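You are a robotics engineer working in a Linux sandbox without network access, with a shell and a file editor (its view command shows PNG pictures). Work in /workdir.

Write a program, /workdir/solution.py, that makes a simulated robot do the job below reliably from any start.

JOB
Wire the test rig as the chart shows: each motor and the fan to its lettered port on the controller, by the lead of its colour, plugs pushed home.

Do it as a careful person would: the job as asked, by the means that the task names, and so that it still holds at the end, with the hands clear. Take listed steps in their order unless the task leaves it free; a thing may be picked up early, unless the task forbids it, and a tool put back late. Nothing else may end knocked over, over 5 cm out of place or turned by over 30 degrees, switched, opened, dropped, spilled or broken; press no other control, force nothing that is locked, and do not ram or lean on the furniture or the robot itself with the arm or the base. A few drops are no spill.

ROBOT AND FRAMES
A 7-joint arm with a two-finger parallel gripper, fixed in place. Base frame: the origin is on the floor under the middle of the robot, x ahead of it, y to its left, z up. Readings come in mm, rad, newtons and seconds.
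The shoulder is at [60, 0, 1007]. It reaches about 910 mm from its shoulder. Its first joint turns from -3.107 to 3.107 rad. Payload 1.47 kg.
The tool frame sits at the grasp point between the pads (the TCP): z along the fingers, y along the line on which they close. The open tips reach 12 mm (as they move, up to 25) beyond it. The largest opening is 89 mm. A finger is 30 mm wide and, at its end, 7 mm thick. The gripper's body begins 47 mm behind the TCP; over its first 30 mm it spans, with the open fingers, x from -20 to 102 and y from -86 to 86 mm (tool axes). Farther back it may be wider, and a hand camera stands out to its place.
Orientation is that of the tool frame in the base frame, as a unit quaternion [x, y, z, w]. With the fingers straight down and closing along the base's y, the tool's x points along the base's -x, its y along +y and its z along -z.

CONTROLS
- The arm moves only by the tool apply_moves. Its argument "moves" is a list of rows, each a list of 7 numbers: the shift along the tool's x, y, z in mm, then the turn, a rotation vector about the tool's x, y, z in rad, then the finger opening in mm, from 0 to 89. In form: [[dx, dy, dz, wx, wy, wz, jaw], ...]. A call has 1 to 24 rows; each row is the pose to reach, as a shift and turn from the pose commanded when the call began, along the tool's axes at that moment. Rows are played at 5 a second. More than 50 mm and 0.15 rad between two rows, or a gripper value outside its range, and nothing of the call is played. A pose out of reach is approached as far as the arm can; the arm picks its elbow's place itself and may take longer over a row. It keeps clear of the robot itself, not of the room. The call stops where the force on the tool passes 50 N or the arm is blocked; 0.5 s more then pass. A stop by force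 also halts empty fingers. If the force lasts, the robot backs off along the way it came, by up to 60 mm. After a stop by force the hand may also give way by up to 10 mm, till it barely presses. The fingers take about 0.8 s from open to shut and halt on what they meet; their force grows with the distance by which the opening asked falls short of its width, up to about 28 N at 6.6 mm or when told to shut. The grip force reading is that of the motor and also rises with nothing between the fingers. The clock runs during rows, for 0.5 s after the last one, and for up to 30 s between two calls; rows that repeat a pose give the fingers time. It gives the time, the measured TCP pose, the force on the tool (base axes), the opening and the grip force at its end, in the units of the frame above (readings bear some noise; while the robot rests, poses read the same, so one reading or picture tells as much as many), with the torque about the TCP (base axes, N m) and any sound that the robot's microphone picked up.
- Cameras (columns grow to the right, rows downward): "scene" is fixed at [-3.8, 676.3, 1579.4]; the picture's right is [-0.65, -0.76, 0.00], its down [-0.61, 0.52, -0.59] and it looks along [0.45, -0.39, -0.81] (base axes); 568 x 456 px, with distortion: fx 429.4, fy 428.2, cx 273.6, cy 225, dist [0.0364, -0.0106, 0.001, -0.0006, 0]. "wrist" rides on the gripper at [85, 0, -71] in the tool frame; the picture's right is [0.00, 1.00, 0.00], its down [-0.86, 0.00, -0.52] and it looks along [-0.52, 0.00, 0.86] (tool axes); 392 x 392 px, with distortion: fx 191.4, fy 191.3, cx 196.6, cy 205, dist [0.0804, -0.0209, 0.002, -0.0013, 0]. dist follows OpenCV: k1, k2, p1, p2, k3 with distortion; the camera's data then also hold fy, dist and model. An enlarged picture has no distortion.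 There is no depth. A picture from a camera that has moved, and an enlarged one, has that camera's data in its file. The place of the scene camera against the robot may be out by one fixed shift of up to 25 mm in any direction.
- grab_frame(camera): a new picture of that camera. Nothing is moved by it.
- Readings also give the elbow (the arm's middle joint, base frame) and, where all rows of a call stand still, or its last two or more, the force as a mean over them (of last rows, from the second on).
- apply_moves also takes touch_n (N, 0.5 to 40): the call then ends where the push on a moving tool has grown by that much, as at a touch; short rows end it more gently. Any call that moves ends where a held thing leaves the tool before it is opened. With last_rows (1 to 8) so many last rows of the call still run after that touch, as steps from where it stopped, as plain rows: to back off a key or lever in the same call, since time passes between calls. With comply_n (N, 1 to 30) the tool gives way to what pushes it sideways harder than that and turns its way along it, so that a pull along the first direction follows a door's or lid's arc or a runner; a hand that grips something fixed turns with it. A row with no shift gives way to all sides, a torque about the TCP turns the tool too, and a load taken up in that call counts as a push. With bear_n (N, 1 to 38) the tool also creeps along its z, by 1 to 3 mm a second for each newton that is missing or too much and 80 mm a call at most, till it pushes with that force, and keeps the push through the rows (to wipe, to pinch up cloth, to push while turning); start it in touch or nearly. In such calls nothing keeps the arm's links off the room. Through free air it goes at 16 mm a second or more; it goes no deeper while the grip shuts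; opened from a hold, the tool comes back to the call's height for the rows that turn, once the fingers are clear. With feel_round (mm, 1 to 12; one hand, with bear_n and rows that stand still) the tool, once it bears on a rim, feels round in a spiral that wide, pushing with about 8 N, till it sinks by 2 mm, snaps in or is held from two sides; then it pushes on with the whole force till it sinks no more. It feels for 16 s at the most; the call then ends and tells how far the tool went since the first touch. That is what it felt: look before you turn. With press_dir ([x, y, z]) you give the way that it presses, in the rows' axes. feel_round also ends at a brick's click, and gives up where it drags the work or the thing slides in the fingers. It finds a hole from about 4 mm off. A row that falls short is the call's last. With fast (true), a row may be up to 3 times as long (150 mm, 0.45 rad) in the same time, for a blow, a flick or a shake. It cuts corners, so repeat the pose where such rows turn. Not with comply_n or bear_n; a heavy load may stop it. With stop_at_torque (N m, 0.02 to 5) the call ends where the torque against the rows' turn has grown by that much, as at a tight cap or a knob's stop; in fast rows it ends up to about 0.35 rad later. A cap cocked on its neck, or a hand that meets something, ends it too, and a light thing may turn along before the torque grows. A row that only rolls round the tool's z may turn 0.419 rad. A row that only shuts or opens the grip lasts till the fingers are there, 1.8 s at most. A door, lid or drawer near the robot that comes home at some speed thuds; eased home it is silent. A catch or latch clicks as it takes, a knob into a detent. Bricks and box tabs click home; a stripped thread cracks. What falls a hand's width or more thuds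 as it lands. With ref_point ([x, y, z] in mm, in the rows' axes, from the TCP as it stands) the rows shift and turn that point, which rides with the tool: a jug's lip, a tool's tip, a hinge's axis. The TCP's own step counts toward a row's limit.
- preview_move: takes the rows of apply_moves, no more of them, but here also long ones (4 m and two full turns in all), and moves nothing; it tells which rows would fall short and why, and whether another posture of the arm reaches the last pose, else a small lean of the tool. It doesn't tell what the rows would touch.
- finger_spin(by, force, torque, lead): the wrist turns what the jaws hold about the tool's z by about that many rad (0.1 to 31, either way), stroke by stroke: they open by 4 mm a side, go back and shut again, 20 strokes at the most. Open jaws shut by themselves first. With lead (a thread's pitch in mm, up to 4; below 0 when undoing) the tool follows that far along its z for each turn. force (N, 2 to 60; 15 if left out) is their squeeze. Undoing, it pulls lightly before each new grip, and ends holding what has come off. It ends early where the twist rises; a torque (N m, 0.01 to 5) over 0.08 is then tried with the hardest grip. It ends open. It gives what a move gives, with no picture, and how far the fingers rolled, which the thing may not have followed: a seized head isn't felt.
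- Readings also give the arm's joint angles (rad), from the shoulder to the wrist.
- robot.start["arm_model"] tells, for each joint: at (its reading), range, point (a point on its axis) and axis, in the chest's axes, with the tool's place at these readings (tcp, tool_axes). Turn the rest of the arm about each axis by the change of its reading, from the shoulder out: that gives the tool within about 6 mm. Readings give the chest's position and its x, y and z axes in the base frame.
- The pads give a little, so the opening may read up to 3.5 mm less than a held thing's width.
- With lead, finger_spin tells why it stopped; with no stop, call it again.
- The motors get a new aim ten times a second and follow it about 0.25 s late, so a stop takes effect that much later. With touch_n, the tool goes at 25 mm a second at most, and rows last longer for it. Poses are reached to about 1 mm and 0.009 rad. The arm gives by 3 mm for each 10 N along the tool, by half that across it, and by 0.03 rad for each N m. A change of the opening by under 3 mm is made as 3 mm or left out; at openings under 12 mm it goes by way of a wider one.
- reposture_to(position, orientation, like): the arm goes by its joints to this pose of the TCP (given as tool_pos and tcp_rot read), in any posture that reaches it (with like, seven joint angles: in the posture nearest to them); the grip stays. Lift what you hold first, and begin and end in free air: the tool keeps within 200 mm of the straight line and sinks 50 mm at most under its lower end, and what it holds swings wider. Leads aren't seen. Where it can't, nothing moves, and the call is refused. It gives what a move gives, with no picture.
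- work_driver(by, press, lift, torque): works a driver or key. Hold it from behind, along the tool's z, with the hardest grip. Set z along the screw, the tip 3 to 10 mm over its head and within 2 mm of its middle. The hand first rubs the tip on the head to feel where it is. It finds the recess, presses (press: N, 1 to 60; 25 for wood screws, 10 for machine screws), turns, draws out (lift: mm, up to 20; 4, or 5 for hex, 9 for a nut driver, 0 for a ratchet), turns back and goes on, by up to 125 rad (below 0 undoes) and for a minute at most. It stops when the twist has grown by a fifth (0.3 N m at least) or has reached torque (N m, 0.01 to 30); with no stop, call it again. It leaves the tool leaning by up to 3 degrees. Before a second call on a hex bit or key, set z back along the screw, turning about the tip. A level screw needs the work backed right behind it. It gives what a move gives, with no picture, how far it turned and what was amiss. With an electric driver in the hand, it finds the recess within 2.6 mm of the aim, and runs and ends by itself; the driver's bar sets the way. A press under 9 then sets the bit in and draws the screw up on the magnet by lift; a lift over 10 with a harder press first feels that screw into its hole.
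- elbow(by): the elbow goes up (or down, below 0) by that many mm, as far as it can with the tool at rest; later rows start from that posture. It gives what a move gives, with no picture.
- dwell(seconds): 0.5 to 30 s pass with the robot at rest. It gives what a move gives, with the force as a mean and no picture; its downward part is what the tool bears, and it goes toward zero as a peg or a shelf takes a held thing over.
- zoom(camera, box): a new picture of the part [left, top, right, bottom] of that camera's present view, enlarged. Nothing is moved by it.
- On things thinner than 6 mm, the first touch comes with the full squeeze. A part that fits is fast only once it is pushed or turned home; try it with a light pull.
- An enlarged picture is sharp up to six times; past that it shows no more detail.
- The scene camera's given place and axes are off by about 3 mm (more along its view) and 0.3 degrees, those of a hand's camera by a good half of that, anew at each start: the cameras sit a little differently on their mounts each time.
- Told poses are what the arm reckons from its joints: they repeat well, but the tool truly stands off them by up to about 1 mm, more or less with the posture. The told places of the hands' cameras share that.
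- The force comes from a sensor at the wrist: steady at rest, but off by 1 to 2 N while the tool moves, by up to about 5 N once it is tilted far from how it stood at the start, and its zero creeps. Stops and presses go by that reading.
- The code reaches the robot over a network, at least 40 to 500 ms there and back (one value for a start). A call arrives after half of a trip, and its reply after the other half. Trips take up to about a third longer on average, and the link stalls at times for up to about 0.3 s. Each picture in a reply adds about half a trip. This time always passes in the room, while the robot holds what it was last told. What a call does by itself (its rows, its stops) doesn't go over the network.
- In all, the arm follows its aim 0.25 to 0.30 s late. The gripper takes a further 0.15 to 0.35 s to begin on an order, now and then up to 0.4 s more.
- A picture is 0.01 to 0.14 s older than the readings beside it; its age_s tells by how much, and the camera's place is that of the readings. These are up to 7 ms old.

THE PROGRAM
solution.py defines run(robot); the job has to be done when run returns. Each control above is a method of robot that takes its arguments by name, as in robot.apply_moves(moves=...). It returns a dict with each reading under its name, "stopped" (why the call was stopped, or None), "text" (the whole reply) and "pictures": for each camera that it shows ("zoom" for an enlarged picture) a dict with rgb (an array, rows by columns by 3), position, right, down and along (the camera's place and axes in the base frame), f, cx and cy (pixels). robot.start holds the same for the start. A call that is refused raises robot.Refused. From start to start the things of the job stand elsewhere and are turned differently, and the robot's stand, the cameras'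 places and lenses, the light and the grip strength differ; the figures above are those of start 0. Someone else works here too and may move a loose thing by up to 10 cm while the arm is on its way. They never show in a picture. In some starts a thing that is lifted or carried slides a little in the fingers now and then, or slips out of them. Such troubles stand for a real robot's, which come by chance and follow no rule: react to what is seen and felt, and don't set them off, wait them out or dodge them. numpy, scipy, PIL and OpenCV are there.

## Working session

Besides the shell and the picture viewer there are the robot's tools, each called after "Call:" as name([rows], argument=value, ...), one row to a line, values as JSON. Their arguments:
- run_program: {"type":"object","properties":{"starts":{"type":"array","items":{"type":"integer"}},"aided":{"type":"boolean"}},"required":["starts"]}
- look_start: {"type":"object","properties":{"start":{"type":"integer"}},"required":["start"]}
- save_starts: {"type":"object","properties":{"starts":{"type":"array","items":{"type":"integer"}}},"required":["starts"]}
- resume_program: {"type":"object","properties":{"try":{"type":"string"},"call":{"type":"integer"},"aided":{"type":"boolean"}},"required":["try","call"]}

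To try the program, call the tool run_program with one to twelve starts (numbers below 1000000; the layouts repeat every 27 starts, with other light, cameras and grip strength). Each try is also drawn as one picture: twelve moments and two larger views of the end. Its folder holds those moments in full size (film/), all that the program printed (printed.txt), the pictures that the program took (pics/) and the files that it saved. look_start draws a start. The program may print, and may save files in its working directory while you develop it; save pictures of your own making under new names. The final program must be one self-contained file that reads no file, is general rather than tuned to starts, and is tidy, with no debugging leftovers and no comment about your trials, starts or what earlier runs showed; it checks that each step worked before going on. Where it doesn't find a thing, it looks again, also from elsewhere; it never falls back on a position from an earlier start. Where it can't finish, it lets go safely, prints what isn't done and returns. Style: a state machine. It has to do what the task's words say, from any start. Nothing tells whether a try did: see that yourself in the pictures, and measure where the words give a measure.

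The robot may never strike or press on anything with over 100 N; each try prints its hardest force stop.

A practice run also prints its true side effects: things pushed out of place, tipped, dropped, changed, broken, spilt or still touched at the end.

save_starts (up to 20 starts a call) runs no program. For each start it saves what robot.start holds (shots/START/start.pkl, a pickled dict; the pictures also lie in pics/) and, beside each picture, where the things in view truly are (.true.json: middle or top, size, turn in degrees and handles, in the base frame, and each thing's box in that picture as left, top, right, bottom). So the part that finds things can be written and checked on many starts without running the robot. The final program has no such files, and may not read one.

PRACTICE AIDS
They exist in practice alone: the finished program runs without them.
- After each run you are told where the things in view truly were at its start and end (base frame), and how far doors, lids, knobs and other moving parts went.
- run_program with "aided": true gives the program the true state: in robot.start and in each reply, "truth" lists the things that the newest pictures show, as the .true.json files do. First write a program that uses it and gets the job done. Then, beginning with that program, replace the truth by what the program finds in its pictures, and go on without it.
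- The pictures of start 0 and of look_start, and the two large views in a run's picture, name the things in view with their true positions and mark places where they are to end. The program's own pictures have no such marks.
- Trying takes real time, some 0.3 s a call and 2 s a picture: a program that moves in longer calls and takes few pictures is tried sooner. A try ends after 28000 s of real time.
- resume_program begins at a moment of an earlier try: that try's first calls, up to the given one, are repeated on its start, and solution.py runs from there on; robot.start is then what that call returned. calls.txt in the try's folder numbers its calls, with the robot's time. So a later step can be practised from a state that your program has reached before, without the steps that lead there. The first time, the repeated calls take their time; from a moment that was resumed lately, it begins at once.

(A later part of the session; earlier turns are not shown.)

```bash
cd /workdir; cat src/60_job.py
```

```text
# ---------------------------------------------------------------- the job

TILES = [(x - 190, x + 190, y - 135, y + 135)
         for x, y in ((380, -90), (20, -90), (-340, -90), (-340, 180), (20, 180), (380, 180))]
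FACES = ((-315, -150), (-110, 110), (150, 400))
MAX_ROUNDS, MAX_DRAGS, MAX_NUDGES, MAX_RESEATS, MAX_SETBACKS = 30, 3, 8, 6, 60


@dataclass
class Lead:
    """A lead: its sockets from left to right, its loose plugs as last seen, and where picks and landings were tried."""
    colour: str
    sockets: list
    lean: int = 4
    plugs: list = field(default_factory=list)
    misses: list = field(default_factory=list)
    landings: list = field(default_factory=list)
    rounds: int = 0
    rolls: int = 0
    drags: int = 0
    caught: bool = False

    @property
    def empty(self):
        return [socket for socket in self.sockets if not socket.filled]

    @property
    def length(self):
        return LEAD_LENGTH[self.colour]

    @property
    def parts(self):
        return plug_parts(self.colour, self.sockets[0].square)


class Job:
    """The state machine. Each state is a method that returns the next state."""

    def __init__(self, robot):
        self.robot, self.arm = robot, Arm(robot)
        self.rig = self.plan = None
        self.leads = []
        self.searches = self.nudges = self.setbacks = 0
        self.lead = None        # the lead in work
        self.plug = None        # pose of the plug to pick
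        self.held = None        # pose of the plug in the fingers, in tool axes
        self.socket = None      # where that plug is to go
        self.anchor = None      # where the lead's other end is, if that is known
        self.errand = None      # the state that follows the pick
        self.chart = None       # the chart's foot as it stood, if a lead runs up to it
        self.astray = False     # whether the chart may have been dragged from there

    @property
    def waiting(self):
        return [lead for lead in self.leads if lead.empty and lead.rounds < MAX_ROUNDS]

    def local(self, point):
        return apply(inverse(self.rig), point)

    def heading(self, angle):
        return bearing(self.rig[:3, 0]) + angle

    # ------------------------------------------------------------ states: getting to know the bench

    def find_rig(self):
        """Find the rig in the scene picture, or by looking round, and confirm it from above."""
        arm = self.arm
        self.searches += 1
        if self.searches > 8:
            return self.finish
        if self.searches == 1:
            view = View(self.robot.grab_frame(camera="scene")["pictures"]["scene"])
        else:
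            azimuth = (0, 0.8, -0.8, 0.4, -0.4, 1.3, -1.3)[self.searches - 2]
            arm.swing(make_pose(tool_rotation(azimuth, 0.5), arm.shoulder + 400 * level(azimuth) + 200 * UP))
            view = arm.glance()
        rough, _ = find_rig(view)
        arm.swing(arm.viewpoint(apply(rough, corners((-320, 400, -10, 80, 0, 0))), apply(rough, [40, 20, 500])))
        self.rig, score = find_rig(arm.glance())
        return self.calibrate if score > 0.75 else self.find_rig

    def calibrate(self):
        """Find where the wrist camera truly sits, from the fingers as seen against three parts of the bench."""
        arm, errors = self.arm, []
        for x in (200, 100, 0):
            arm.travel(arm.stance(apply(self.rig, [x, FRONT_LANE, 150]), self.heading(0)), jaw=30.0)
            fingers, match = self.sight_fingers()
            if match > 0.37:
                errors.append(apply(inverse(arm.pose), fingers[:3, 3]))
        if errors:
            arm.lens_error += np.median(errors, 0)
        return self.read_rig

    def read_rig(self):
        """Find the sockets, pair them by their letters, and fix the place of each from close by."""
        arm, views = self.arm, []
        for left, right in FACES:
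            points = apply(self.rig, corners((left, right, 0, 0, -5, 80)))
            arm.travel(arm.viewpoint(points, apply(self.rig, [(left + right) / 2, -130, 230 + 10 * self.searches])))
            views.append(arm.look(points))
        self.rig, sockets = read_rig(self.rig, views)
        sockets.sort(key=lambda socket: self.local(socket.place)[0])
        self.go_home()
        for socket in sockets:
            self.sight_socket(socket)
        self.rig = aligned(self.rig, sockets)
        self.leads = [Lead(colour, [socket for socket in sockets if socket.colour == colour]) for colour in CHROMA]
        for lead in self.leads:
            lead.lean = max(map(self.least_lean, lead.sockets))
        self.plan = Plan(self.rig, sockets)
        return self.survey

    def survey(self):
        for tile in TILES:
            self.refresh(tile)
        for lead in self.leads:
            lead.plugs = self.plan.plugs(lead.colour)[:len(lead.empty)]
        return self.choose

    # ------------------------------------------------------------ states: wiring

    def choose(self):
        """Settle which plug is next, where it goes, and whether its lead has to be freed or laid out anew."""
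        if self.astray and self.nudges < MAX_NUDGES:
            return self.push_back
        if self.arm.popped or not self.waiting:
            return self.check
        lead = self.lead = min(self.waiting, key=self.rank)
        lead.rounds += 1
        self.locate()
        grasps = [self.grasp_on(plug) for plug in lead.plugs]
        snags = self.plan.snags(lead.colour)
        if lead.caught:
            snags = snags[np.linalg.norm(snags - self.chart[0], axis=1) < 120]
        if len(snags) and lead.caught and lead.drags > MAX_DRAGS:
            lead.rounds = MAX_ROUNDS
            return self.choose
        if len(snags) and not lead.drags:
            self.chart = self.plan.chart_foot(snags.mean(0))
        options = []
        for index, (plug, grasp) in enumerate(zip(lead.plugs, grasps)):
            if grasp is None:
                continue
            near = self.local(plug[:3, 3])
            if len(lead.empty) == 1:
                seated = next(socket for socket in lead.sockets if socket.filled)
                errand = self.unhook if near[1] > -40 else self.insert
                options.append((grasp.cost, plug, lead.empty[0], seated.place, errand))
            elif len(snags) and (lead.caught or lead.drags < MAX_DRAGS):
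                way = np.linalg.norm(snags - near, axis=1).min()
                errand = self.tug if lead.caught else self.draw_clear
                options.append((grasp.cost + way / 15, plug, lead.sockets[0], None, errand))
            elif len(lead.plugs) == 1:
                options.append((grasp.cost, plug, lead.sockets[0], None, self.hoist))
            else:
                anchor, other = lead.plugs[1 - index][:3, 3], grasps[1 - index]
                far = self.local(anchor)
                socket = lead.sockets[int(near[0] > far[0])]
                slack = lead.length - np.sign(near[0] - far[0]) * (self.local(socket.place)[0] - far[0])
                awkward = slack > 0 and (other is None or other.cost > 6)
                if awkward or max(near[1], far[1]) > 0 or slack > 220 or lead.rolls > 1:
                    options.append((grasp.cost + 6, plug, socket, anchor, self.hoist))
                else:
                    options.append((grasp.cost + max(slack - 100, 0) / 30, plug, socket, anchor, self.insert))
        if not options:
            return self.unplug if len(lead.empty) == 1 else self.rake
        _, self.plug, self.socket, self.anchor, self.errand = min(options, key=lambda option: option[0])
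        return self.pick

    def pick(self):
        """Come down on the plug, looking again on the way, and take it; start afresh if it lies otherwise than seen."""
        arm, lead = self.arm, self.lead
        grasp = self.grasp_on(self.plug)
        lead.misses.append(self.plug[:3, 3])
        self.go_home()
        arm.travel(grasp.above(90), jaw=grasp.opening)
        self.plan.fresh[:] = False
        plug = self.sight_plug(self.plug, 8)
        rolled = abs(plug[2, 1]) > 0.5
        if rolled and lead.rolls > 3 and len(lead.empty) == 1:
            return self.unplug
        self.hover(plug, 35)
        plug = self.sight_plug(plug, 3)
        for last in (False, True):
            grasp = self.hover(plug, 17)
            self.descend(grasp, 4 if grasp.firm and plug[2, 3] < BENCH_Z + 8 else 1.5)
            expected, plug = plug, self.sight_plug(plug, 3)
            if last or abs(plug - expected)[2, :3].max() < 0.19:
                break
            arm.move(grasp.above(20))
        self.close_on(plug)
        arm.move(grasp.above(20), grasp.above(60))
        self.sight_held()
        lead.misses.pop()
        lead.rolls += rolled
        stubborn = on_side(self.held) and lead.rolls > 2 and len(lead.empty) == 1
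        return self.straighten if stubborn else self.errand

    def draw_clear(self):
        """Draw the lead out from under the edge of a large thing: keep the plug low and set it down in the open."""
        arm, plug = self.arm, self.arm.pose @ self.held
        _, depth, height = self.local(plug[:3, 3])
        self.lead.drags += 1
        for lane, run in itertools.product((105, 120, 135, 150) if depth > 35 else (FRONT_LANE,), (60, 20, -20)):
            shift = run * level(bearing(plug[:3, 0])) + (lane - depth) * self.rig[:3, 1] + (6 - height) * UP
            pose = shifted(arm.pose, shift)
            if arm.reaches(pose, 10) and clearance(self.plan, pose, hand_points(28.0)) > 8:
                self.astray, self.nudges = self.chart is not None, 0
                arm.move(shifted(pose, 18 * UP), step=15)
                self.set_down(pose)
                return self.choose
        return self.hoist

    def tug(self):
        """Free a lead that is caught in the chart's corner: draw it through the gap beside the controller,
        where the rig holds the chart back, and so low that the chart is not lifted onto the rig."""
        arm, corner = self.arm, self.chart[0]
        side, free = np.sign(corner[0]), np.linalg.norm(self.local(arm.pose[:3, 3]) - corner)
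        heading = self.heading(side - np.pi / 2 + np.pi * (self.held[0, 0] < 0))
        points = np.vstack([hand_points(18.0), *(apply(self.held, part.vertices) for part in self.lead.parts)])
        for height, lane in itertools.product((66, 80, 108), GAP_X + np.array([0, -2, 2, -4, 4])):
            way = [(lane, y, height) for y in (100, 55, 35, 15, -45)]
            way += [(lane + 15, -75, 88), (lane + 40 + free, -130, 88)]
            poses = [arm.stance(apply(self.rig, (side * x, y, z)), heading) for x, y, z in way]
            if min(clearance(self.plan, pose, points) for pose in poses[1:]) > 3:
                break
        self.lead.drags += 1
        self.astray, self.nudges = True, 0
        if arm.move(*poses, touch=35):
            arm.shift(15 * unit(poses[0][:3, 3] - arm.pose[:3, 3]) + 25 * UP)
        return self.put_down

    def push_back(self):
        """See whether a lead has dragged the chart along; if so, push on an end of its face, or else on its side."""
        arm, (home, line) = self.arm, self.chart
        self.nudges += 1
        corner, along = self.sight_chart()
        back, behind = (np.cross(UP, way) * np.sign(way[0]) for way in (along, line))
        end = min((corner + 45 * along, corner + (CHART_WIDTH - 90) * along), key=lambda point: point @ behind)
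        if (home - end) @ behind > 20:
            start, stroke = end + 25 * back, back * (32 + (home - end) @ behind / (back @ behind))
        elif (home - corner) @ line > 25:
            start, stroke = corner - 35 * along + 82 * back, line * (28 + (home - corner) @ line)
        else:
            self.astray = False
            return self.choose
        self.lead.caught = True
        stroke = self.rig[:3, :3] @ stroke
        pose = pinch_pose(apply(self.rig, start), self.heading(bearing(back)), 0.55, 0, 0, 0, BENCH_Z + 90)
        ready = shifted(pose, -50 * pose[:3, 2])
        arm.move(arm.raised(ready, 250))
        if not arm.move(ready, pose, touch=4):
            arm.shift(stroke, touch=12)
        arm.shift(-15 * unit(stroke) - 80 * pose[:3, 2])
        return self.choose

    def unhook(self):
        """Carry the plug high and to the front, in case its lead lies over a device."""
        arm = self.arm
        place = apply(self.rig, [self.local(self.socket.place)[0], FRONT_LANE - 20, 220])
        arm.travel(arm.stance(place, heading_and_lean(arm.pose[:3, :3])[0]))
        return self.insert

    def hoist(self):
        """Lift the whole lead clear of the bench and the rig by the held plug."""
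        arm = self.arm
        heading = heading_and_lean(arm.pose[:3, :3])[0]
        far = self.local(arm.pose[:3, 3] if self.anchor is None else self.anchor)
        behind = self.anchor is None or max(far[1], self.local(arm.pose[:3, 3])[1]) > -15
        height = self.lead.length + (110 if behind else 60)
        near = np.array([self.local(arm.shoulder)[0], BACK_LANE if far[1] > 35 else FRONT_LANE, height])
        aims = np.linspace([far[0], near[1], height], near, 12)
        tops = (arm.stance(apply(self.rig, aim), heading) for aim in aims[1:])
        top = min(tops, key=lambda pose: arm.excess(pose, 15))
        start = arm.raised(arm.pose, SAFE_HEIGHT)
        stages = [arm.stance(point, heading) for point in np.linspace(start[:3, 3], top[:3, 3], 6)[1:]]
        arm.move(start, *stages[:3], step=35)
        arm.glide(*stages[3:])
        return self.lay

    def lay(self):
        """Land the hanging plug on a clear spot, flat and with the lead untwisted.

        It comes down so slowly that the bench stops its swing at the lowest point. Pushing it onto the
        bench would kink the lead, so it stays higher if it is not clear how the upper plug is held."""
        arm, lead = self.arm, self.lead
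        spots = [(cost + 2 * sum(np.linalg.norm(spot[:3, 3] - old) < 60 for old in lead.landings), spot, socket, side)
                 for socket, side in zip(lead.sockets, (1, -1)) for cost, spot in self.spots(socket.place, side, 55)]
        _, spot, self.socket, side = min(spots, key=lambda option: option[0])
        lead.landings.append(spot[:3, 3])
        self.anchor = spot[:3, 3]
        arm.glide(arm.raised(self.landing(spot, 18), arm.pose[2, 3] - BENCH_Z))
        try:
            self.sight_held()
            height = 18
        except Setback:
            height = 55
        arm.glide(self.landing(spot, height))
        arm.shift(-26 * UP, step=0.3)
        arm.shift(-70 * (spot[:3, 0] + UP), step=10)
        lead.plugs, lead.rolls = [spot], 0
        return self.pay_out

    def pay_out(self):
        """Lay the lead along the front of the rig, its tail turned so that the slack falls away from the devices."""
        arm, side = self.arm, 1 if self.socket is self.lead.sockets[0] else -1
        end = apply(self.rig, [self.local(self.socket.place)[0] - 20 * side, FRONT_LANE - 20, SAFE_HEIGHT])
< truncated lines 310-515 >
...self.arm, []
        for heading in np.radians(np.arange(0, 360, 10)):
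            pose = arm.pose
            for _ in range(3):
                reach, facing = hanging(pose[:3, :3] @ self.held[:3, :3], self.lead.length)
                pose = arm.stance(apply(spot, [14, 0, height]) - reach - pose[:3, :3] @ self.held[:3, 3], heading)
            flat = facing @ spot[:3, 0]
            flat = abs(flat) if on_side(self.held) else -flat * np.sign(self.held[2, 2])
            options.append((arm.excess(pose, 10) - flat, pose))
        return min(options, key=lambda option: option[0])[1]

    def flexing(self, side):
        """Tool poses that hold the lead nearly taut toward one side, bent either way behind the plug, and that way."""
        plug, way = self.arm.pose @ self.held, self.rig[:3, :3] @ unit([side, -0.2, 0])
        boot = self.anchor + self.rig[:3, :3] @ [0, -33, 20] + way * (self.lead.length - 70)
        spins = (turn(UP * (bearing(way) + bend - bearing(plug[:3, 0]))) @ plug[:3, :3] for bend in (0.7, -0.7))
        return [make_pose(spin, boot + 20 * spin[:, 0]) @ inverse(self.held) for spin in spins], way

    def resting_place(self):
        """Tool pose that sets the held plug on the bench close by, with its nose away from the lead.

        A plug that is held by its faces is tipped over, each time the other way where there is room for that."""
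        arm, lead, hand = self.arm, self.lead, hand_points(28.0)
        side, here = -1 if self.socket is lead.sockets[0] else 1, arm.pose[:3, 3]
        spots = self.spots(here if self.anchor is None else self.anchor, side, 30, here + 40 * side * self.rig[:3, 0])
        tip = -0.82 * side * (-1) ** lead.rolls
        tips = ((0, tip), (10, -tip), (20, 0)) if on_side(self.held) else ((0, 0),)
        options = [(cost + handicap + 3 * abs(swing), spot @ make_pose(turn(swing * UP)), roll)
                   for cost, spot in spots for handicap, roll in tips for swing in (0, -0.5, 0.5, -0.8, 0.8, -1.1, 1.1)]
        flips = [make_pose(turn([angle, 0, 0])) @ inverse(self.held) for angle in np.arange(4) * np.pi / 2]
        upright = min(flips, key=lambda flip: flip[2, 2])
        for _, spot, roll in sorted(options, key=lambda option: option[0]):
            pose = spot @ make_pose(turn([roll, 0, 0]), 3 * on_side(self.held) * UP) @ upright
            pose = shifted(pose, UP * max(0, BENCH_Z + 1 - apply(pose, hand)[:, 2].min()))
            regrip = make_pose(tool_rotation(bearing(spot[:3, 0])), pose[:3, 3])
            stages = (pose, shifted(pose, -30 * pose[:3, 2]), regrip)
            if all(arm.reaches(stage, 10) for stage in stages) and clearance(self.plan, pose, hand) > 8:
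                return pose
        raise Setback("there is no place to put the plug")

    def entry(self, gap):
        """Tool pose that holds the plug in line with its socket, gap mm short of home."""
        plug = make_pose(turn(UP * self.heading(np.pi / 2)), self.socket.place - (12 + gap) * self.rig[:3, 1])
        poses = [plug @ make_pose(turn([angle, 0, 0])) @ inverse(self.held) for angle in (0, np.pi)]
        return min(poses, key=lambda pose: pose[2, 2])

    def insertable(self):
        """Whether the plug sits well enough in the fingers, and the hand has room to push it home."""
        pose = self.entry(0)
        hand = self.local(apply(pose, hand_points(26.0))) - self.local(self.socket.place) * (0, 1, 0)
        return (self.held[2, 3] < 27 and abs(self.held[2, 1]) < 0.14 and pose[2, 2] < -0.9 and self.arm.reaches(pose, 8)
                and box_distance(hand, self.plan.fixtures()).min() > 1)

    # ------------------------------------------------------------ looking

    def go_home(self):
        """Bring the empty hand over the front of the bench, with the elbow up."""
        place = apply(self.rig, [self.local(self.arm.shoulder)[0], FRONT_LANE + 30, SWING_HEIGHT])
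        self.arm.swing(self.arm.stance(place, self.heading(np.pi / 2)))

    def refresh(self, tile):
        """Paint a tile of the plan anew, unless nothing was touched since it was last seen."""
        if self.plan.fresh[self.plan.cells(tile)].mean() < 0.9:
            points = apply(self.rig, corners((*tile, 0, 0)))
            eye = apply(self.rig, [np.mean(tile[:2]), 0.6 * np.mean(tile[2:]), 400])
            self.arm.swing(self.arm.viewpoint(points, eye))
            self.plan.paint(self.arm.look(points), tile)

    def locate(self):
        """Find the loose plugs of the lead in work, looking first where they were last."""
        lead = self.lead
        places = np.array([self.local(plug[:3, 3]) for plug in lead.plugs] or [np.zeros(3)])
        if len(lead.empty) == 2:
            for tile in TILES if places[:, 1].max() > 35 else TILES[:3]:
                self.refresh(tile)
        for tile in sorted(TILES, key=lambda tile: box_distance(places, [(*tile, -999, 999)]).min()):
            if len(self.plan.plugs(lead.colour)) < len(lead.empty):
                self.refresh(tile)
        lead.plugs = self.plan.plugs(lead.colour)[:len(lead.empty)]

    def sight_chart(self):
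        """The chart's foot as it stands now; each look is from another place than the last."""
        arm, home = self.arm, self.chart[0]
        tile = (home[0] - 210, home[0] + 210, 10, 315)
        points = apply(self.rig, corners((*tile, 0, 0)))
        arm.travel(arm.viewpoint(points, apply(self.rig, [home[0] + 30 * (self.nudges % 3 - 1), -30, 450])), jaw=0.0)
        self.plan.fresh[:] = False
        self.plan.paint(arm.look(points), tile)
        foot = self.plan.chart_foot(home)
        self.plan.fresh[:] = False
        if foot is None:
            raise Setback("the chart's foot does not show")
        return foot

    def sight_fingers(self):
        """The tool's pose as the camera shows it, and how well the fingers match there."""
        arm = self.arm
        view = arm.look(apply(arm.pose, corners((0, 16, -27, 27, 5, 30))))
        outline, sight = Outline(view, finger_parts(arm.width)), unit(apply(arm.pose, [8, 0, 20]) - view.origin)
        guesses = [outline.search(shifted(arm.pose, depth * sight), 7, [np.zeros(3)]) for depth in (0, -3, 3, -6, 6)]
        return max((outline.refine(guess, (3, 3, 3, 1e-4, 1e-4, 1e-4)) for guess in guesses), key=lambda fit: fit[1])

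    def sight_plug(self, plug, doubt):
        """Look closely at a loose plug within doubt mm of this pose; it may lie on its side or on other leads."""
        lifts = (0, 8, 18) if doubt > 5 else (0,)
        extent = apply(plug, corners((-18 - doubt, 22 + doubt, -9 - doubt, 9 + doubt, 0, 0)))
        view = self.arm.look(np.vstack([extent, extent + lifts[-1] * UP]))
        mask = view.outline_boxes(self.rig, np.add(self.plan.fixtures(), (-1, 1, -1, 1, 0, 1)))
        body = view.outline(apply(plug, self.lead.parts[0].vertices))
        if np.sum(body & mask) > 0.5 * np.sum(body):
            return plug
        guesses = []
        for rolls, handicap in (((0, 90), 0), ((30, -30, 60, -60), 0.1)):
            for lift, roll in itertools.product(lifts[:2 if handicap else 3], np.radians(rolls)):
                guess = plug @ make_pose(turn([roll, 0, 0]))
                rise = lift + half_height(guess) - half_height(plug)
                guesses.append((shifted(guess, rise * UP), handicap + lift / 200))
        pose = Outline(view, self.lead.parts, mask=mask).find_plug(
            guesses, doubt, ((2, 15), (1, 21), (0, 12)), (2, 2, 2, 0.1, 0.1, 0.1))
        if pose is None:
            raise Setback("the plug is not where it was")
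        return pose

    def sight_held(self):
        """Look at the plug between the fingers and note how it sits there; it may have slid or pivoted."""
        arm = self.arm
        view = arm.look(apply(arm.pose @ self.held, corners((-17, 24, -10, 10, 0, 0))))
        across = 2 if on_side(self.held) else 1
        front, flank = apply(inverse(self.held), [16, 0, TIP])[0] + 1, (4.5 if across == 2 else 7.5)
        pads = [np.r_[-40, front, np.roll([*span, -20, 20], 2 * across - 2)] for span in ((-20, -flank), (flank, 20))]
        pivots = np.radians((0, -12, 12, -24, 24, -38, 38, -52, 52) if self.held[0, 0] > 0 else (0,))
        guesses = [(arm.pose @ self.held @ make_pose(turn(pivot * np.eye(3)[across])),
                    0.05 * bool(pivot) + abs(pivot) / 12) for pivot in pivots]
        pose = Outline(view, self.lead.parts, pads).find_plug(
            guesses, 8, ((across, 6), (0, 12), (3 - across, 3)), (1, 1, 1, 0.1, 0.1, 0.05))
        if pose is None:
            raise Setback("the plug does not show between the fingers")
        self.held = inverse(arm.pose) @ pose

    def face(self, socket, side):
        """Look down at a socket from the front, side mm to its right; more steeply if it is near the robot."""
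        arm = self.arm
        for pitch, back, height in ((22, 80, 150), (17, 70, 160), (14, 70, 180), (12, 70, 210)):
            rotation = tool_rotation(self.heading(np.pi / 2), np.radians(pitch))
            eye = socket.place + self.rig[:3, :3] @ [side, -back, height]
            pose = make_pose(rotation, eye - rotation @ arm.mount[:3, 3])
            if arm.reaches(pose, 20):
                break
        near = abs(self.local(arm.pose[:3, 3]) - self.local(pose[:3, 3]))[1:].max() < 15
        (arm.move if near else arm.travel)(pose)
        return arm.look(socket.place + corners((-20, 20, -34, 12, 0, 0)) @ self.rig[:3, :3].T)

    def sight_socket(self, socket):
        """Fix the socket's place by two looks."""
        lines = [(UP[None] / 0.6, [(BENCH_Z + SOCKET_HEIGHT) / 0.6])]
        for side in (-30, 30):
            view = self.face(socket, side)
            spot, score = match_socket(view, self.rig, socket, (6, 9))
            if score < 0.55:
                raise Setback("the socket does not show")
            across = linalg.null_space(unit(spot - view.origin)[None]).T / 0.2
            lines.append((across, across @ spot))
        socket.place = np.linalg.lstsq(*map(np.concatenate, zip(*lines)), rcond=None)[0]

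    def sight_seated(self, socket):
        """Pose of the plug in a socket, or None."""
        guess = make_pose(turn(UP * self.heading(np.pi / 2)), socket.place - 14.5 * self.rig[:3, 1])
        for side in (0, 30, -30):
            outline = Outline(self.face(socket, side), self.lead.parts[:1], [(-22, -12, -4, 4, -4, 4)])
            pose = outline.find_plug([(guess, 0)], 4, ((2, 6),), (1, 0.7, 0.7, 0.02, 0.02, 0.03))
            if pose is not None:
                return pose
        return None

    def confirm(self, socket):
        """Note whether the socket holds its plug and whether that is home; gives the state that follows.

        The pull of its lead can cock a latched plug a little, which is let pass if reseating does not mend it."""
        socket.filled = True
        plug = self.sight_seated(socket)
        socket.filled = plug is not None
        leeway = 1.5 if socket.reseats < 2 else 2.3
        socket.home = socket.filled and (socket.place - plug[:3, 3]) @ self.rig[:3, 1] < 12 + leeway
        if socket.filled and not socket.home and socket.reseats < MAX_RESEATS and self.lead.rounds < MAX_ROUNDS:
            socket.reseats += 1
            return self.unplug
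        return self.choose

    # ------------------------------------------------------------ feeling

    def hover(self, plug, height):
        """Bring the open fingers this high over the best grasp on the plug, and give that grasp."""
        grasp = plug_grasp(self.arm, self.plan, plug, self.plan.clutter(self.lead.colour), self.lead.lean)
        if grasp is None:
            raise Setback("there is no room for the fingers")
        self.arm.move(grasp.above(max(height, 30)), grasp.above(height), jaw=grasp.opening)
        return grasp

    def descend(self, grasp, depth):
        """Lower the fingers round a plug until they touch the bench, or to this depth under the grasp."""
        arm = self.arm
        if arm.move(grasp.above(3), touch=5) or arm.move(shifted(grasp.pose, -depth * UP), step=1, touch=4):
            if arm.pose[2, 3] > grasp.pose[2, 3] + 6:
                raise Setback("the fingers met something")
            arm.shift(0.6 * UP)

    def close_on(self, plug):
        """Shut the fingers on the plug, and on nothing else."""
        arm = self.arm
        arm.move(jaw=0.0)
        held = inverse(arm.pose) @ plug
        if not (8 if on_side(held) else 14) < arm.width < abs(held[1, 1:3]) @ (18, 12) + 2.5:
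            raise Setback("the fingers did not close on the plug alone")
        held[1, 3] = 0
        self.held = held

    def set_down(self, pose):
        """Lower the held plug to the bench at this tool pose, let go of it, and go up."""
        arm = self.arm
        if arm.move(pose, touch=4):
            arm.shift(1.5 * UP)
        arm.move(jaw=28.0)
        self.lead.plugs.append(pose @ self.held)
        self.held = None
        arm.shift(-30 * pose[:3, 2], step=15)
        arm.move(arm.stance(arm.raised(arm.pose, SAFE_HEIGHT)[:3, 3], heading_and_lean(pose[:3, :3])[0]))

    def push(self, aim):
        """Push the plug in until it snaps, giving way sideways and feeling round once if it meets the rim.

        Backs off if it does not go in. Tells whether the plug is left in the socket."""
        arm, axes, into = self.arm, self.rig[:3, :3], self.rig[:3, 1]
        arm.move(shifted(self.entry(13), aim * UP), step=15)
        idle, felt = arm.force, False
        arm.shift(9 * into, step=3)
        for steps_left in reversed(range(16)):
            if "snap" in arm.reply["text"]:
                return True
            short = (self.entry(0) - arm.measured)[:3, 3] @ into
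            load = (arm.force - idle) @ axes
            blocked = short > 7.6 or (short > 5.8 and load[1] < -12)
            if (blocked and felt) or load[1] < -21 or short < -3 or not steps_left:
                break
            if blocked:
                self.feel_round()
                felt = True
            else:
                arm.shift(2.5 * into + axes @ np.clip(load * (0.2, 0, 0.2), -1, 1))
        arm.move(shifted(arm.measured, (short - 15) * into), step=4)
        return (self.entry(0) - arm.measured)[:3, 3] @ into < 9

    def feel_round(self):
        """Feel round for the socket's mouth, then square the plug up again about its nose."""
        arm, nose, home = self.arm, apply(self.held, [19, 0, 0]), self.entry(0)
        arm.feel_in(self.rig[:3, 1])
        if "snap" not in arm.reply["text"]:
            arm.move(shifted(home, apply(arm.measured, nose) - apply(home, nose)))


def run(robot):
    job = Job(robot)
    state = job.find_rig
    while state:
        try:
            state = state()
        except (Setback, robot.Refused, *MISFITS) as trouble:
            print(f"Setback in {state.__name__}: {trouble}")
            job.setbacks += 1
            state = job.let_go if state in (job.recover, job.put_down) else job.recover
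```

```bash
cd /workdir; cat src/35_map.py src/50_grasp.py; dev/show.sh 056_start455 560 1090 200 | head -150
```

```text
# ---------------------------------------------------------------- the plan of the bench

def patch(*boxes):
    """Points spread over flat boxes (x0, x1, y0, y1)."""
    return np.array([point for x0, x1, y0, y1 in boxes for point in itertools.product(
        np.linspace(x0, x1, int((x1 - x0) / 3.5) + 1), np.linspace(y0, y1, int((y1 - y0) / 3.5) + 1))])


class Plan:
    """The bench from above in rig axes, one cell to the mm, pieced together from pictures."""

    xs = np.arange(BENCH[0], BENCH[1] + 40.0)
    ys = np.arange(BENCH[2] - 60, BENCH[3] + 0.0)

    def __init__(self, rig, sockets):
        self.rig, self.sockets = rig, sockets
        self.colour = np.zeros((len(self.ys), len(self.xs), 3), np.float32)
        self.known = np.zeros(self.colour.shape[:2], bool)
        self.fresh = self.known.copy()
        self.bulk = self.heights = None

    def cells(self, box):
        return (slice(*np.searchsorted(self.ys, box[2:4])), slice(*np.searchsorted(self.xs, box[0:2])))

    def sample(self, layer, points):
        column = np.clip(np.round(points[..., 0] - self.xs[0]).astype(int), 0, len(self.xs) - 1)
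        row = np.clip(np.round(points[..., 1] - self.ys[0]).astype(int), 0, len(self.ys) - 1)
        return layer[row, column]

    def fixtures(self):
        """Boxes of the rig and of the plugs that sit in it."""
        seats = [apply(inverse(self.rig), socket.place)[0] for socket in self.sockets if socket.filled]
        return rig_boxes() + [(x - 9, x + 9, -33, 0, 34, 46) for x in seats]

    def paint(self, view, box):
        """Take the part of the bench within the box from this picture."""
        rows, columns = self.cells(box)
        frame = shifted(self.rig, 5 * UP)
        colours, seen = view.rectify(frame, self.xs[columns], self.ys[rows])
        shadow = view.outline_boxes(self.rig, np.add(self.fixtures(), (-3, 3, -1.5, 3, 0, 2)))
        free = view.rectify(frame, self.xs[columns], self.ys[rows], shadow)[1]
        colours = (log_colour(colours) - bench_colour(view.rgb)) * free[..., None]
        self.colour[rows, columns][seen] = colours[seen]
        self.known[rows, columns] |= seen
        self.fresh[rows, columns] |= seen
        self.bulk = self.find_bulk()
        self.heights = self.find_heights()

    def find_bulk(self):
        """Mask of the large things that stand on the bench, such as the chart."""
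        foreign = (np.linalg.norm(self.colour[..., :2], axis=-1) > 0.15) | (self.colour[..., 2] < -0.8)
        foreign[self.ys < BENCH[2] + 5] = False
        solid = cv2.morphologyEx((foreign | ~self.known).astype(np.uint8), cv2.MORPH_CLOSE, disc(1))
        core = cv2.morphologyEx(solid, cv2.MORPH_OPEN, disc(18))
        return (cv2.dilate(core, disc(5)) > 0) & (solid > 0) & (self.ys[:, None] > BENCH[2])

    def find_heights(self):
        """Height of all that the hand has to keep clear of; large things are taken to be steep."""
        padded = np.pad(self.bulk, 1, mode="edge")
        heights = np.minimum(ndimage.distance_transform_edt(padded, sampling=(2, 8))[1:-1, 1:-1], 280)
        heights[self.ys < 150] = np.minimum(heights[self.ys < 150], 50)
        heights[:, self.xs > BENCH[1]] = 1000
        for box in self.fixtures():
            heights[self.cells(box)] = np.maximum(heights[self.cells(box)], box[5])
        return heights.astype(np.float32)

    def layer(self, name):
        """How far each cell shows the colour. The fringe of a blue thing would pass for white."""
        cover = tint(self.colour, name).astype(np.float32) * ~self.bulk
        if name == "white":
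            cover *= 1 - cv2.dilate(tint(self.colour, "blue").astype(np.float32), disc(2))
        cover[self.ys < BENCH[2] - (2 if name in ("white", "black") else 25)] = 0
        return cover

    def clutter(self, name):
        """How far each cell is taken up by a lead of another colour."""
        return np.max([self.layer(other) for other in CHROMA if other != name], 0)

    def room(self, name):
        """Distance of each cell from the leads of other colours."""
        return ndimage.distance_transform_edt(cv2.blur(self.clutter(name), (5, 5)) < 0.4)

    def cable(self, name):
        """Mask of what shows of a lead, short of the bench's pale edge."""
        return (cv2.blur(self.layer(name), (3, 3)) > 0.5) & self.fresh & (self.ys[:, None] > BENCH[2] + 20)

    def snags(self, name):
        """Places where a lead runs up to a large thing, under whose edge it may be caught."""
        gap = ndimage.distance_transform_edt(~self.bulk)
        pieces, count = ndimage.label(self.cable(name) & (gap > 3), np.ones((3, 3)))
        long = 1 + np.flatnonzero(ndimage.maximum(gap, pieces, np.arange(1, count + 1)) > 40)
        rows, columns = np.nonzero(np.isin(pieces, long) & (gap < 8))
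        return np.column_stack([self.xs[columns], self.ys[rows], np.zeros(len(rows))])

    def chart_foot(self, place):
        """The chart's front corner near a place and the way along its foot from there, or None."""
        inward = -np.sign(place[0])
        mask = self.bulk & self.fresh & (self.ys[:, None] > 0) & (abs(self.xs - place[0]) < 200)
        front = np.column_stack([self.xs, self.ys[mask.argmax(0)], 0 * self.xs])[mask.any(0)]
        inner = front[inward * (front[:, 0] - place[0]) > 50]
        if len(inner) < 100:
            return None
        slope, offset = stats.siegelslopes(inner[:, 1], inner[:, 0])
        foot = front[abs(front[:, :2] @ (-slope, 1) - offset) < 4]
        return (foot[np.argmin(inward * foot[:, 0])], inward * unit([1, slope, 0])) if len(foot) > 100 else None

    def plugs(self, name):
        """Poses of the loose plugs of a colour in the fresh part of the plan, the likeliest first."""
        own, black, white = self.layer(name), tint(self.colour, "black"), tint(self.colour, "white")
        core = (cv2.blur(own, (11, 11)) > 0.72) & self.fresh & (self.ys[:, None] > BENCH[2] - 10)
        rows, columns = np.nonzero(core[::2, ::2])
        spots = np.column_stack([self.xs[2 * columns], self.ys[2 * rows]])
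        headings = np.radians(np.arange(0, 360, 6))
        spins = np.array([turn(UP * heading)[:2, :2] for heading in headings])

        def mean(layer, *boxes):
            offsets = np.einsum("hij,pj->hpi", spins, patch(*boxes))
            return self.sample(layer, spots[:, None, None] + offsets).mean(-1)

        flanks = mean(own, (-10.5, 10.5, -8, -8), (-10.5, 10.5, 8, 8))
        body = mean(own, (-10.5, 10.5, -5.5, 5.5)) * (0.75 + 0.25 * flanks)
        around = mean(own, (-12, 12, -15, -15), (-12, 12, 15, 15), (-16, -16, -10, 10),
                      (16, 16, 8, 12), (16, 16, -12, -8))
        tail, nose = mean(black, (-18.5, -15, -1.75, 1.75)), mean(white, (15, 18.5, -1.75, 1.75))
        scores = body * (1 - around) * (0.25 + 0.5 * tail + 0.25 * nose)
        found = []
        while scores.size and scores.max() > 0.5 and len(found) < 4:
            spot, heading = np.unravel_index(np.argmax(scores), scores.shape)
            found.append(self.rig @ make_pose(turn(UP * headings[heading]), (*spots[spot], 6)))
            scores[np.linalg.norm(spots - spots[spot], axis=1) < 16] = 0
        return found


# ---------------------------------------------------------------- choosing grasps

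@dataclass
class Grasp:
    """A tool pose to close the fingers at. A firm grasp is good enough to push a plug home."""
    pose: np.ndarray
    opening: float
    firm: bool
    cost: float

    def above(self, height):
        """The pose on the way in: along the fingers for the last 20 mm, straight down before that."""
        return shifted(self.pose, -min(height, 20) * self.pose[:3, 2] + max(height - 20, 0) * UP)


@functools.lru_cache(maxsize=None)
def hand_points(opening):
    """Points over the underside and flanks of the hand and its camera, in tool axes."""
    half = opening / 2
    outlines = (
        (16, ((half, TIP), (half + 7, TIP), (half + 7, -14))),
        (8, ((half + 14, 17), (half + 14, -14), (half + 19, -21))),
        (7, ((half + 19, -21), (half + 31, -31), (half + 44, -35), (half + 53, -42), (50, -70))),
        (26, ((0, -46), (51, -46))), (32, ((51, -46), (51, -100))), (38, ((51, -100), (45, -260))))
    points = []
    for length, outline in outlines:
        for start, end in zip(outline, outline[1:]):
            for y, z in np.linspace(start, end, int(np.hypot(*np.subtract(end, start)) / 5) + 2):
                points += [(x, side * y, z) for x in np.linspace(-length, length, 5) for side in (-1, 1)]
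    for x, z in ((-56, -80), (-38, -80), (50, -106), (76, -76), (96, -63), (104, -75), (111, -88)):
        points += [(x, y, z) for y in (-22, -11, 0, 11, 22)]
    return np.array(points)


def clearance(plan, pose, points, margin=3):
    """Least height of the points over the obstacles within the margin of them."""
    local = apply(inverse(plan.rig) @ pose, points)
    nearby = local[:, None] + np.array([(1, 0, 0), (-1, 0, 0), (0, 1, 0), (0, -1, 0)]) * margin
    heights = plan.sample(plan.heights, nearby).max(1)
    return np.min(local[:, 2] - heights, where=heights > 0, initial=100)


def pinch_pose(centre, heading, pitch, roll, opening, front, floor):
    """Tool pose around a thing, its pads ending front mm ahead of the centre and just over the floor."""
    rotation = tool_rotation(heading, pitch, roll)
    tips = corners((-16, 16, -opening / 2 - 7, opening / 2 + 7, TIP, TIP)) @ rotation.T
    ahead = level(heading)
    conditions = np.array([rotation[:, 1], ahead, UP])
    values = (0, front - (tips @ ahead).max(), floor + 0.5 - centre[2] - tips[:, 2].min())
    return make_pose(rotation, centre + np.linalg.solve(conditions, values))


def on_side(plug):
    return abs(plug[2, 1]) > 1.7 * abs(plug[2, 2])


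def half_height(plug):
    return abs(plug[2, 1:3]) @ (9, 6)


def askew(plug):
    """The roll of a plug that a twist in its lead holds up on one edge; nought if it lies on a face or a flank."""
    roll = wrap(2 * np.arctan2(plug[2, 1], plug[2, 2]) + np.pi * on_side(plug)) / 2
    return roll * (abs(roll) > 0.15)


def plug_grasp(arm, plan, plug, clutter, lean):
    """The best grasp on a plug that lies at this pose, or None.

    clutter is the layer of the other leads; lean is the least pitch, in degrees, that serves at the socket."""
    centre, heading, slope = plug[:3, 3], bearing(plug[:3, 0]), np.arcsin(plug[2, 0])
    floor, skew = max(BENCH_Z, centre[2] - half_height(plug) - 1.5), np.clip(askew(plug), -0.52, 0.52)
    top = np.pad(patch((-12, 12, -7, 7)), ((0, 0), (0, 1)))
    covered = plan.sample(clutter, apply(inverse(plan.rig) @ plug, top)).mean()
    bodies = cv2.morphologyEx(clutter, cv2.MORPH_OPEN, disc(4))
    choices = []
    for opening, backward, pitch, roll, lift in itertools.product(
            (28.0, 24.0), (False, True), (4, 8, 12, 16, 20, 28, 36, -5, -14, -22),
            (0, 5, -5, 10, -10, 14, -14, 18, -18), (0, 4)):
        firm = not (backward or lift or on_side(plug)) and lean <= pitch <= max(lean, 12) and abs(roll) < 6
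        cost = 0.1 * abs(pitch - lean) + 0.3 * abs(roll) + 6 * (not firm) + (opening < 28) + lift / 2 + 40 * covered
        if not (lift and abs(roll) > 5):
            choices.append((cost, firm, opening, backward, np.radians(pitch), np.radians(roll), lift))
    best = None
    for cost, firm, opening, backward, pitch, roll, lift in sorted(choices):
        if best and best.cost <= cost:
            break
        tilt = pitch + (-slope if backward else slope)
        front = 32 * np.cos(tilt) - 7 if pitch > 0.3 else 7.5
        roll += -skew if backward else skew
        pose = pinch_pose(centre, heading + np.pi * backward, tilt, roll, opening, front, floor + lift)
        shallow = max(0, apply(inverse(pose), centre)[2] - 25.5)
        grasp = Grasp(pose, opening, firm, cost + 2 * shallow * bool(skew))
        if abs(roll) > 0.6 or not (arm.reaches(pose) and arm.reaches(grasp.above(90))):
            continue
        if min(clearance(plan, stage, hand_points(opening)) for stage in (pose, grasp.above(20))) < 3:
            continue
        tips = patch((-18, 18, 9.5, opening / 2 + 10), (-18, 18, -opening / 2 - 10, -9.5))
        tips = apply(inverse(plan.rig) @ pose, np.column_stack([tips, np.full(len(tips), TIP)]))
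        for layer, height in ((clutter, 6), (bodies, 13)):
            grasp.cost += 80 * np.mean(plan.sample(layer, tips) * (tips[:, 2] < height))
        best = grasp if best is None or grasp.cost < best.cost else best
    return best


def hanging(rotation, length):
    """For a plug held at this rotation: the way to the tip of the plug that hangs from it, and where that one faces."""
    tail = -rotation[:, 0]
    bend = np.arccos(-tail[2])
    facing = turn(unit(np.cross(tail, -UP)) * bend) @ rotation[:, 2]
    share = bend / (np.pi / 2)
    return 55 * share ** 1.3 * level(bearing(tail)) - (length + 21 - 38 * share ** 2) * UP, facing
578 INSERT yellow
 fit055 held 0.88 (275.4 -52.0 69.1 h90 u-0 r1) moved [-0. -0. -0.1] intool [ 8.9 -0.8 21.6] pitch 3.4 roll -0.1
 PUSH HIT True yellow socket [274.9 0.1 39.5] aim 0.5 err [0.3 0.5 1.1] F [ -1. -11. 2.] [(7, 6.4), (8, 5.2), (11, 4.6), (14, 3.9), (11, -0.5), 't6']
587 RELEASE yellow
 fit056 seat 1.00 (275.1 -11.2 40.4 h90 u-0 r-0) moved [ 3.2 -0.2 0.9] intool [91.4 -2. 94.1] pitch 22.1 roll -0.3
592 CHOOSE yellow
 foot (array([-128., 202., -0.]), 13)
 plan10 white ['(-222.0 224.0 6.0 h180 u0 r0)', '(334.0 174.0 6.0 h-6 u0 r0)'] take (-222.0 224.0 6.0 h180 u0 r0) cost 0.8 firm to 0 SNAG
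605 PICK white
 fit057 look 0.95 (-225.2 220.3 6.7 h-177 u-6 r-2) moved [3.2 3.7 0.7] intool [ -4.6 -5.9 114.1] pitch 18.3 roll 1.1
 fit058 look 0.89 (-225.1 220.3 7.3 h-178 u-5 r-3) moved [-0.1 -0.1 0.6] intool [ 9.5 0. 53.3] pitch 3.5 roll -2.0
 fit059 look 0.87 (-224.7 220.2 6.9 h-178 u-6 r0) moved [-0.4 0.2 -0.5] intool [ 7.3 -0.3 20.7] pitch 4.5 roll -5.5
 width 17.9 tool (-217.9 218.8 27.8 h-178 u-1 r175)
 fit060 held 0.89 (-223.1 217.3 66.3 h180 u-5 r-3) moved [-0.6 1.4 0.3] intool [ 6.7 -1.4 20.3] pitch 3.8 roll -2.0
625 DRAW_CLEAR white
633 CHOOSE white
 plan11 white ['(-222.0 224.0 6.0 h180 u0 r0)', '(334.0 174.0 6.0 h-6 u0 r0)', '(-243.1 120.0 6.0 h180 u-5 r-3)']
633 PUSH_BACK white
 foot (array([-165., 160., -0.]), 16)
649 CHOOSE white
 plan13 white ['(-222.0 224.0 6.0 h180 u0 r0)', '(334.0 174.0 6.0 h-6 u0 r0)', '(-243.1 120.0 6.0 h180 u-5 r-3)']
649 PUSH_BACK white
 foot (array([-180., 193., -0.]), 12)
666 CHOOSE white
 plan15 white ['(-222.0 224.0 6.0 h180 u0 r0)', '(334.0 174.0 6.0 h-6 u0 r0)', '(-243.1 120.0 6.0 h180 u-5 r-3)']
666 PUSH_BACK white
 foot (array([-122., 206., -0.]), 13)
668 CHOOSE white
 plan17 white ['(278.0 176.0 6.0 h0 u0 r0)', '(-200.0 256.0 6.0 h162 u0 r0)'] take (-200.0 256.0 6.0 h162 u0 r0) cost 9.0 weak to 0 TUG
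681 PICK white
 fit061 look 0.94 (-201.0 253.6 8.0 h150 u-14 r0) moved [0.2 2.5 2. ] intool [ 3.4 -15.7 111.5] pitch 19.8 roll -8.9
 fit062 look 0.00 (-200.9 253.5 7.9 h153 u-14 r1) moved [-0.2 0.1 -0.2] intool [ 9.7 -0.6 53.3] pitch 158.2 roll -6.0
 SETBACK Setback('the plug is not where it was') 
697 RECOVER white
697 LET_GO white
701 CHOOSE white
 plan18 white ['(322.0 200.0 6.0 h42 u0 r0)'] take (322.0 200.0 6.0 h42 u0 r0) cost 11.4 weak to 0 RELAY
715 PICK white
 fit063 look 0.88 (320.1 199.4 6.2 h41 u-0 r8) moved [-1.8 0.8 0.2] intool [-12.6 15.2 114.6] pitch 15.8 roll 5.6
 fit064 look 0.92 (320.1 198.9 6.2 h42 u-0 r0) moved [-0.3 -0.3 0.1] intool [ 3.9 4.8 64. ] pitch 15.9 roll 13.0
 fit065 look 0.96 (320.0 198.8 5.9 h42 u-0 r-1) moved [-0.1 -0. -0.3] intool [ 6.3 -0.9 30.4] pitch 16.2 roll 14.0
 width 18.9 tool (314.3 183.6 32.3 h38 u16 r-165)
 fit066 held 0.76 (319.0 191.7 63.1 h40 u-1 r7) moved [-0.2 -0.3 0.1] intool [ 6.2 0.2 30.2] pitch 16.8 roll 7.4
732 HOIST white
741 LAY white
 fit067 held 0.97 (379.1 -117.6 646.8 h-171 u-55 r-38) moved [ 0.2 -0.7 0.5] intool [ 6.4 0.9 29.7] pitch 16.3 roll 15.8
 spot (430.0 -100.0 6.0 h0 u0 r0)
786 PAY_OUT white
792 INSERT white
792 PUT_DOWN white
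800 CHOOSE white
 plan19 white []
816 RAKE white
829 CHOOSE white
 plan20 white ['(54.0 -148.0 6.0 h-120 u0 r0)'] take (54.0 -148.0 6.0 h-120 u0 r0) cost 2.1 firm to 0 RELAY
844 PICK white
 fit068 look 0.88 (53.8 -147.8 9.8 h-120 u-0 r46) moved [-0.1 -0.3 3.8] intool [ 2.8 5.9 108.5] pitch 4.2 roll -40.5
 fit069 look 0.96 (54.4 -147.9 9.8 h-120 u-0 r44) moved [-0.3 0.4 -0.4] intool [ 7.2 5.9 59.7] pitch 3.8 roll -19.6
 fit070 look 0.93 (54.7 -147.7 9.7 h-120 u0 r45) moved [-0.3 0.1 -0.3] intool [ 8.7 -1.3 25.4] pitch 3.8 roll -19.7
 width 19.2 tool (49.8 -133.0 31.6 h-121 u3 r-155)
 fit071 held 0.91 (49.1 -143.9 68.5 h-119 u0 r38) moved [-0.4 1.3 0. ] intool [ 8.4 -1.2 24.9] pitch 3.7 roll -13.4
866 HOIST white
876 LAY white
 fit072 held 0.96 (319.9 -94.3 647.9 h177 u-31 r-17) moved [ 0.3 -0. -0. ] intool [ 8.7 -1.2 25. ] pitch 3.2 roll -11.0
 spot (370.0 -100.0 6.0 h0 u0 r0)
910 PAY_OUT white
916 INSERT white
916 PUT_DOWN white
924 CHOOSE white
 plan21 white ['(-106.0 -104.0 6.0 h-156 u0 r0)', '(322.0 56.0 6.0 h72 u0 r0)'] take (-106.0 -104.0 6.0 h-156 u0 r0) cost 0.0 firm to 0 RELAY
937 PICK white
 fit073 look 0.02 (-105.5 -101.6 11.4 h-156 u-0 r60) moved [-1.5 -2. 5.4] intool [ -0.2 0.9 104.9] pitch 4.4 roll -59.4
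 SETBACK Setback('the plug is not where it was') 
946 RECOVER white
946 LET_GO white
952 CHOOSE white
 plan22 white ['(-70.0 -124.0 6.0 h-150 u0 r0)'] take (-70.0 -124.0 6.0 h-150 u0 r0) cost 2.0 firm to 0 RELAY
965 PICK white
 fit074 look 0.86 (-68.9 -124.7 12.7 h-149 u-6 r15) moved [-0.6 1.1 6.7] intool [ 1. -1.7 103.9] pitch 10.1 roll -14.2
 fit075 look 0.98 (-67.7 -124.2 10.9 h-149 u-11 r19) moved [-1.2 -0.3 -1.9] intool [ 7.9 3.9 56.9] pitch 8.6 roll -4.0
 fit076 look 0.95 (-67.0 -124.0 10.4 h-149 u-11 r20) moved [-0.5 -0. -0.6] intool [ 7.3 0.1 21.6] pitch 3.9 roll -1.3
 width 17.9 tool (-66.6 -115.6 31.6 h-147 u-6 r-161)
 fit077 held 0.90 (-71.9 -119.7 71.4 h-147 u-11 r20) moved [ 0.1 1.1 -0.2] intool [ 7.4 -1. 21.8] pitch 4.7 roll -1.2
983 HOIST white
992 LAY white
 fit078 held 0.95 (375.3 -111.0 652.5 h-177 u-43 r-24) moved [ 0.1 -0.2 0.2] intool [ 7.5 -0.8 21.6] pitch 4.6 roll -2.2
 spot (430.0 -100.0 6.0 h0 u0 r0)
1026 PAY_OUT white
1031 INSERT white
 fit079 held 0.89 (2.0 -50.8 69.0 h90 u0 r-0) moved [-0.1 0.2 -0.1] intool [ 7.4 -1. 21.7] pitch 4.9 roll -2.3
 PUSH HIT True white socket [-0. 0.1 40.1] aim 0.5 err [ 0.6 0.2 -0.3] F [ 1. -12. 0.] [(9, 7.4), (11, 5.6), (14, 4.6), (18, 4.1), (12, -0.2), 't6']
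1039 RELEASE white
 fit080 seat 0.90 (0.3 -12.3 40.7 h92 u-0 r-0) moved [ 2.2 -0.3 0.6] intool [92.4 -1.3 93.1] pitch 21.8 roll -0.2
1045 CHOOSE white
 plan23 white []
1061 UNPLUG white
 fit081 seat 0.90 (0.3 -12.3 40.7 h92 u-0 r-0) moved [ 2.1 -0.4 0.6] intool [92.5 -1.3 94. ] pitch 22.1 roll -0.4
 width 17.9 tool (0.3 -23.2 60.2 h90 u6 r-180)
 !! 1072.3 None ['heard: pop']
 fit082 held 0.92 (1.4 -52.5 69.4 h91 u0 r-3) moved [ 0.3 0.4 -0.7] intool [ 9. -0.4 21.2] pitch 5.6 roll 3.0
1073 HOIST white
 !! 1079.6 stopped in row 11: the held thing left the tool; the commanded pose is now the measured one ['heard: thud, thud']
 SETBACK Setback('stopped in row 11: the held thing left the tool; the commanded pose is now the measured one') 
1080 RECOVER white
1080 LET_GO white
 !! 1081.1 None ['heard: thud']
1082 CHOOSE white
 plan24 white []
```

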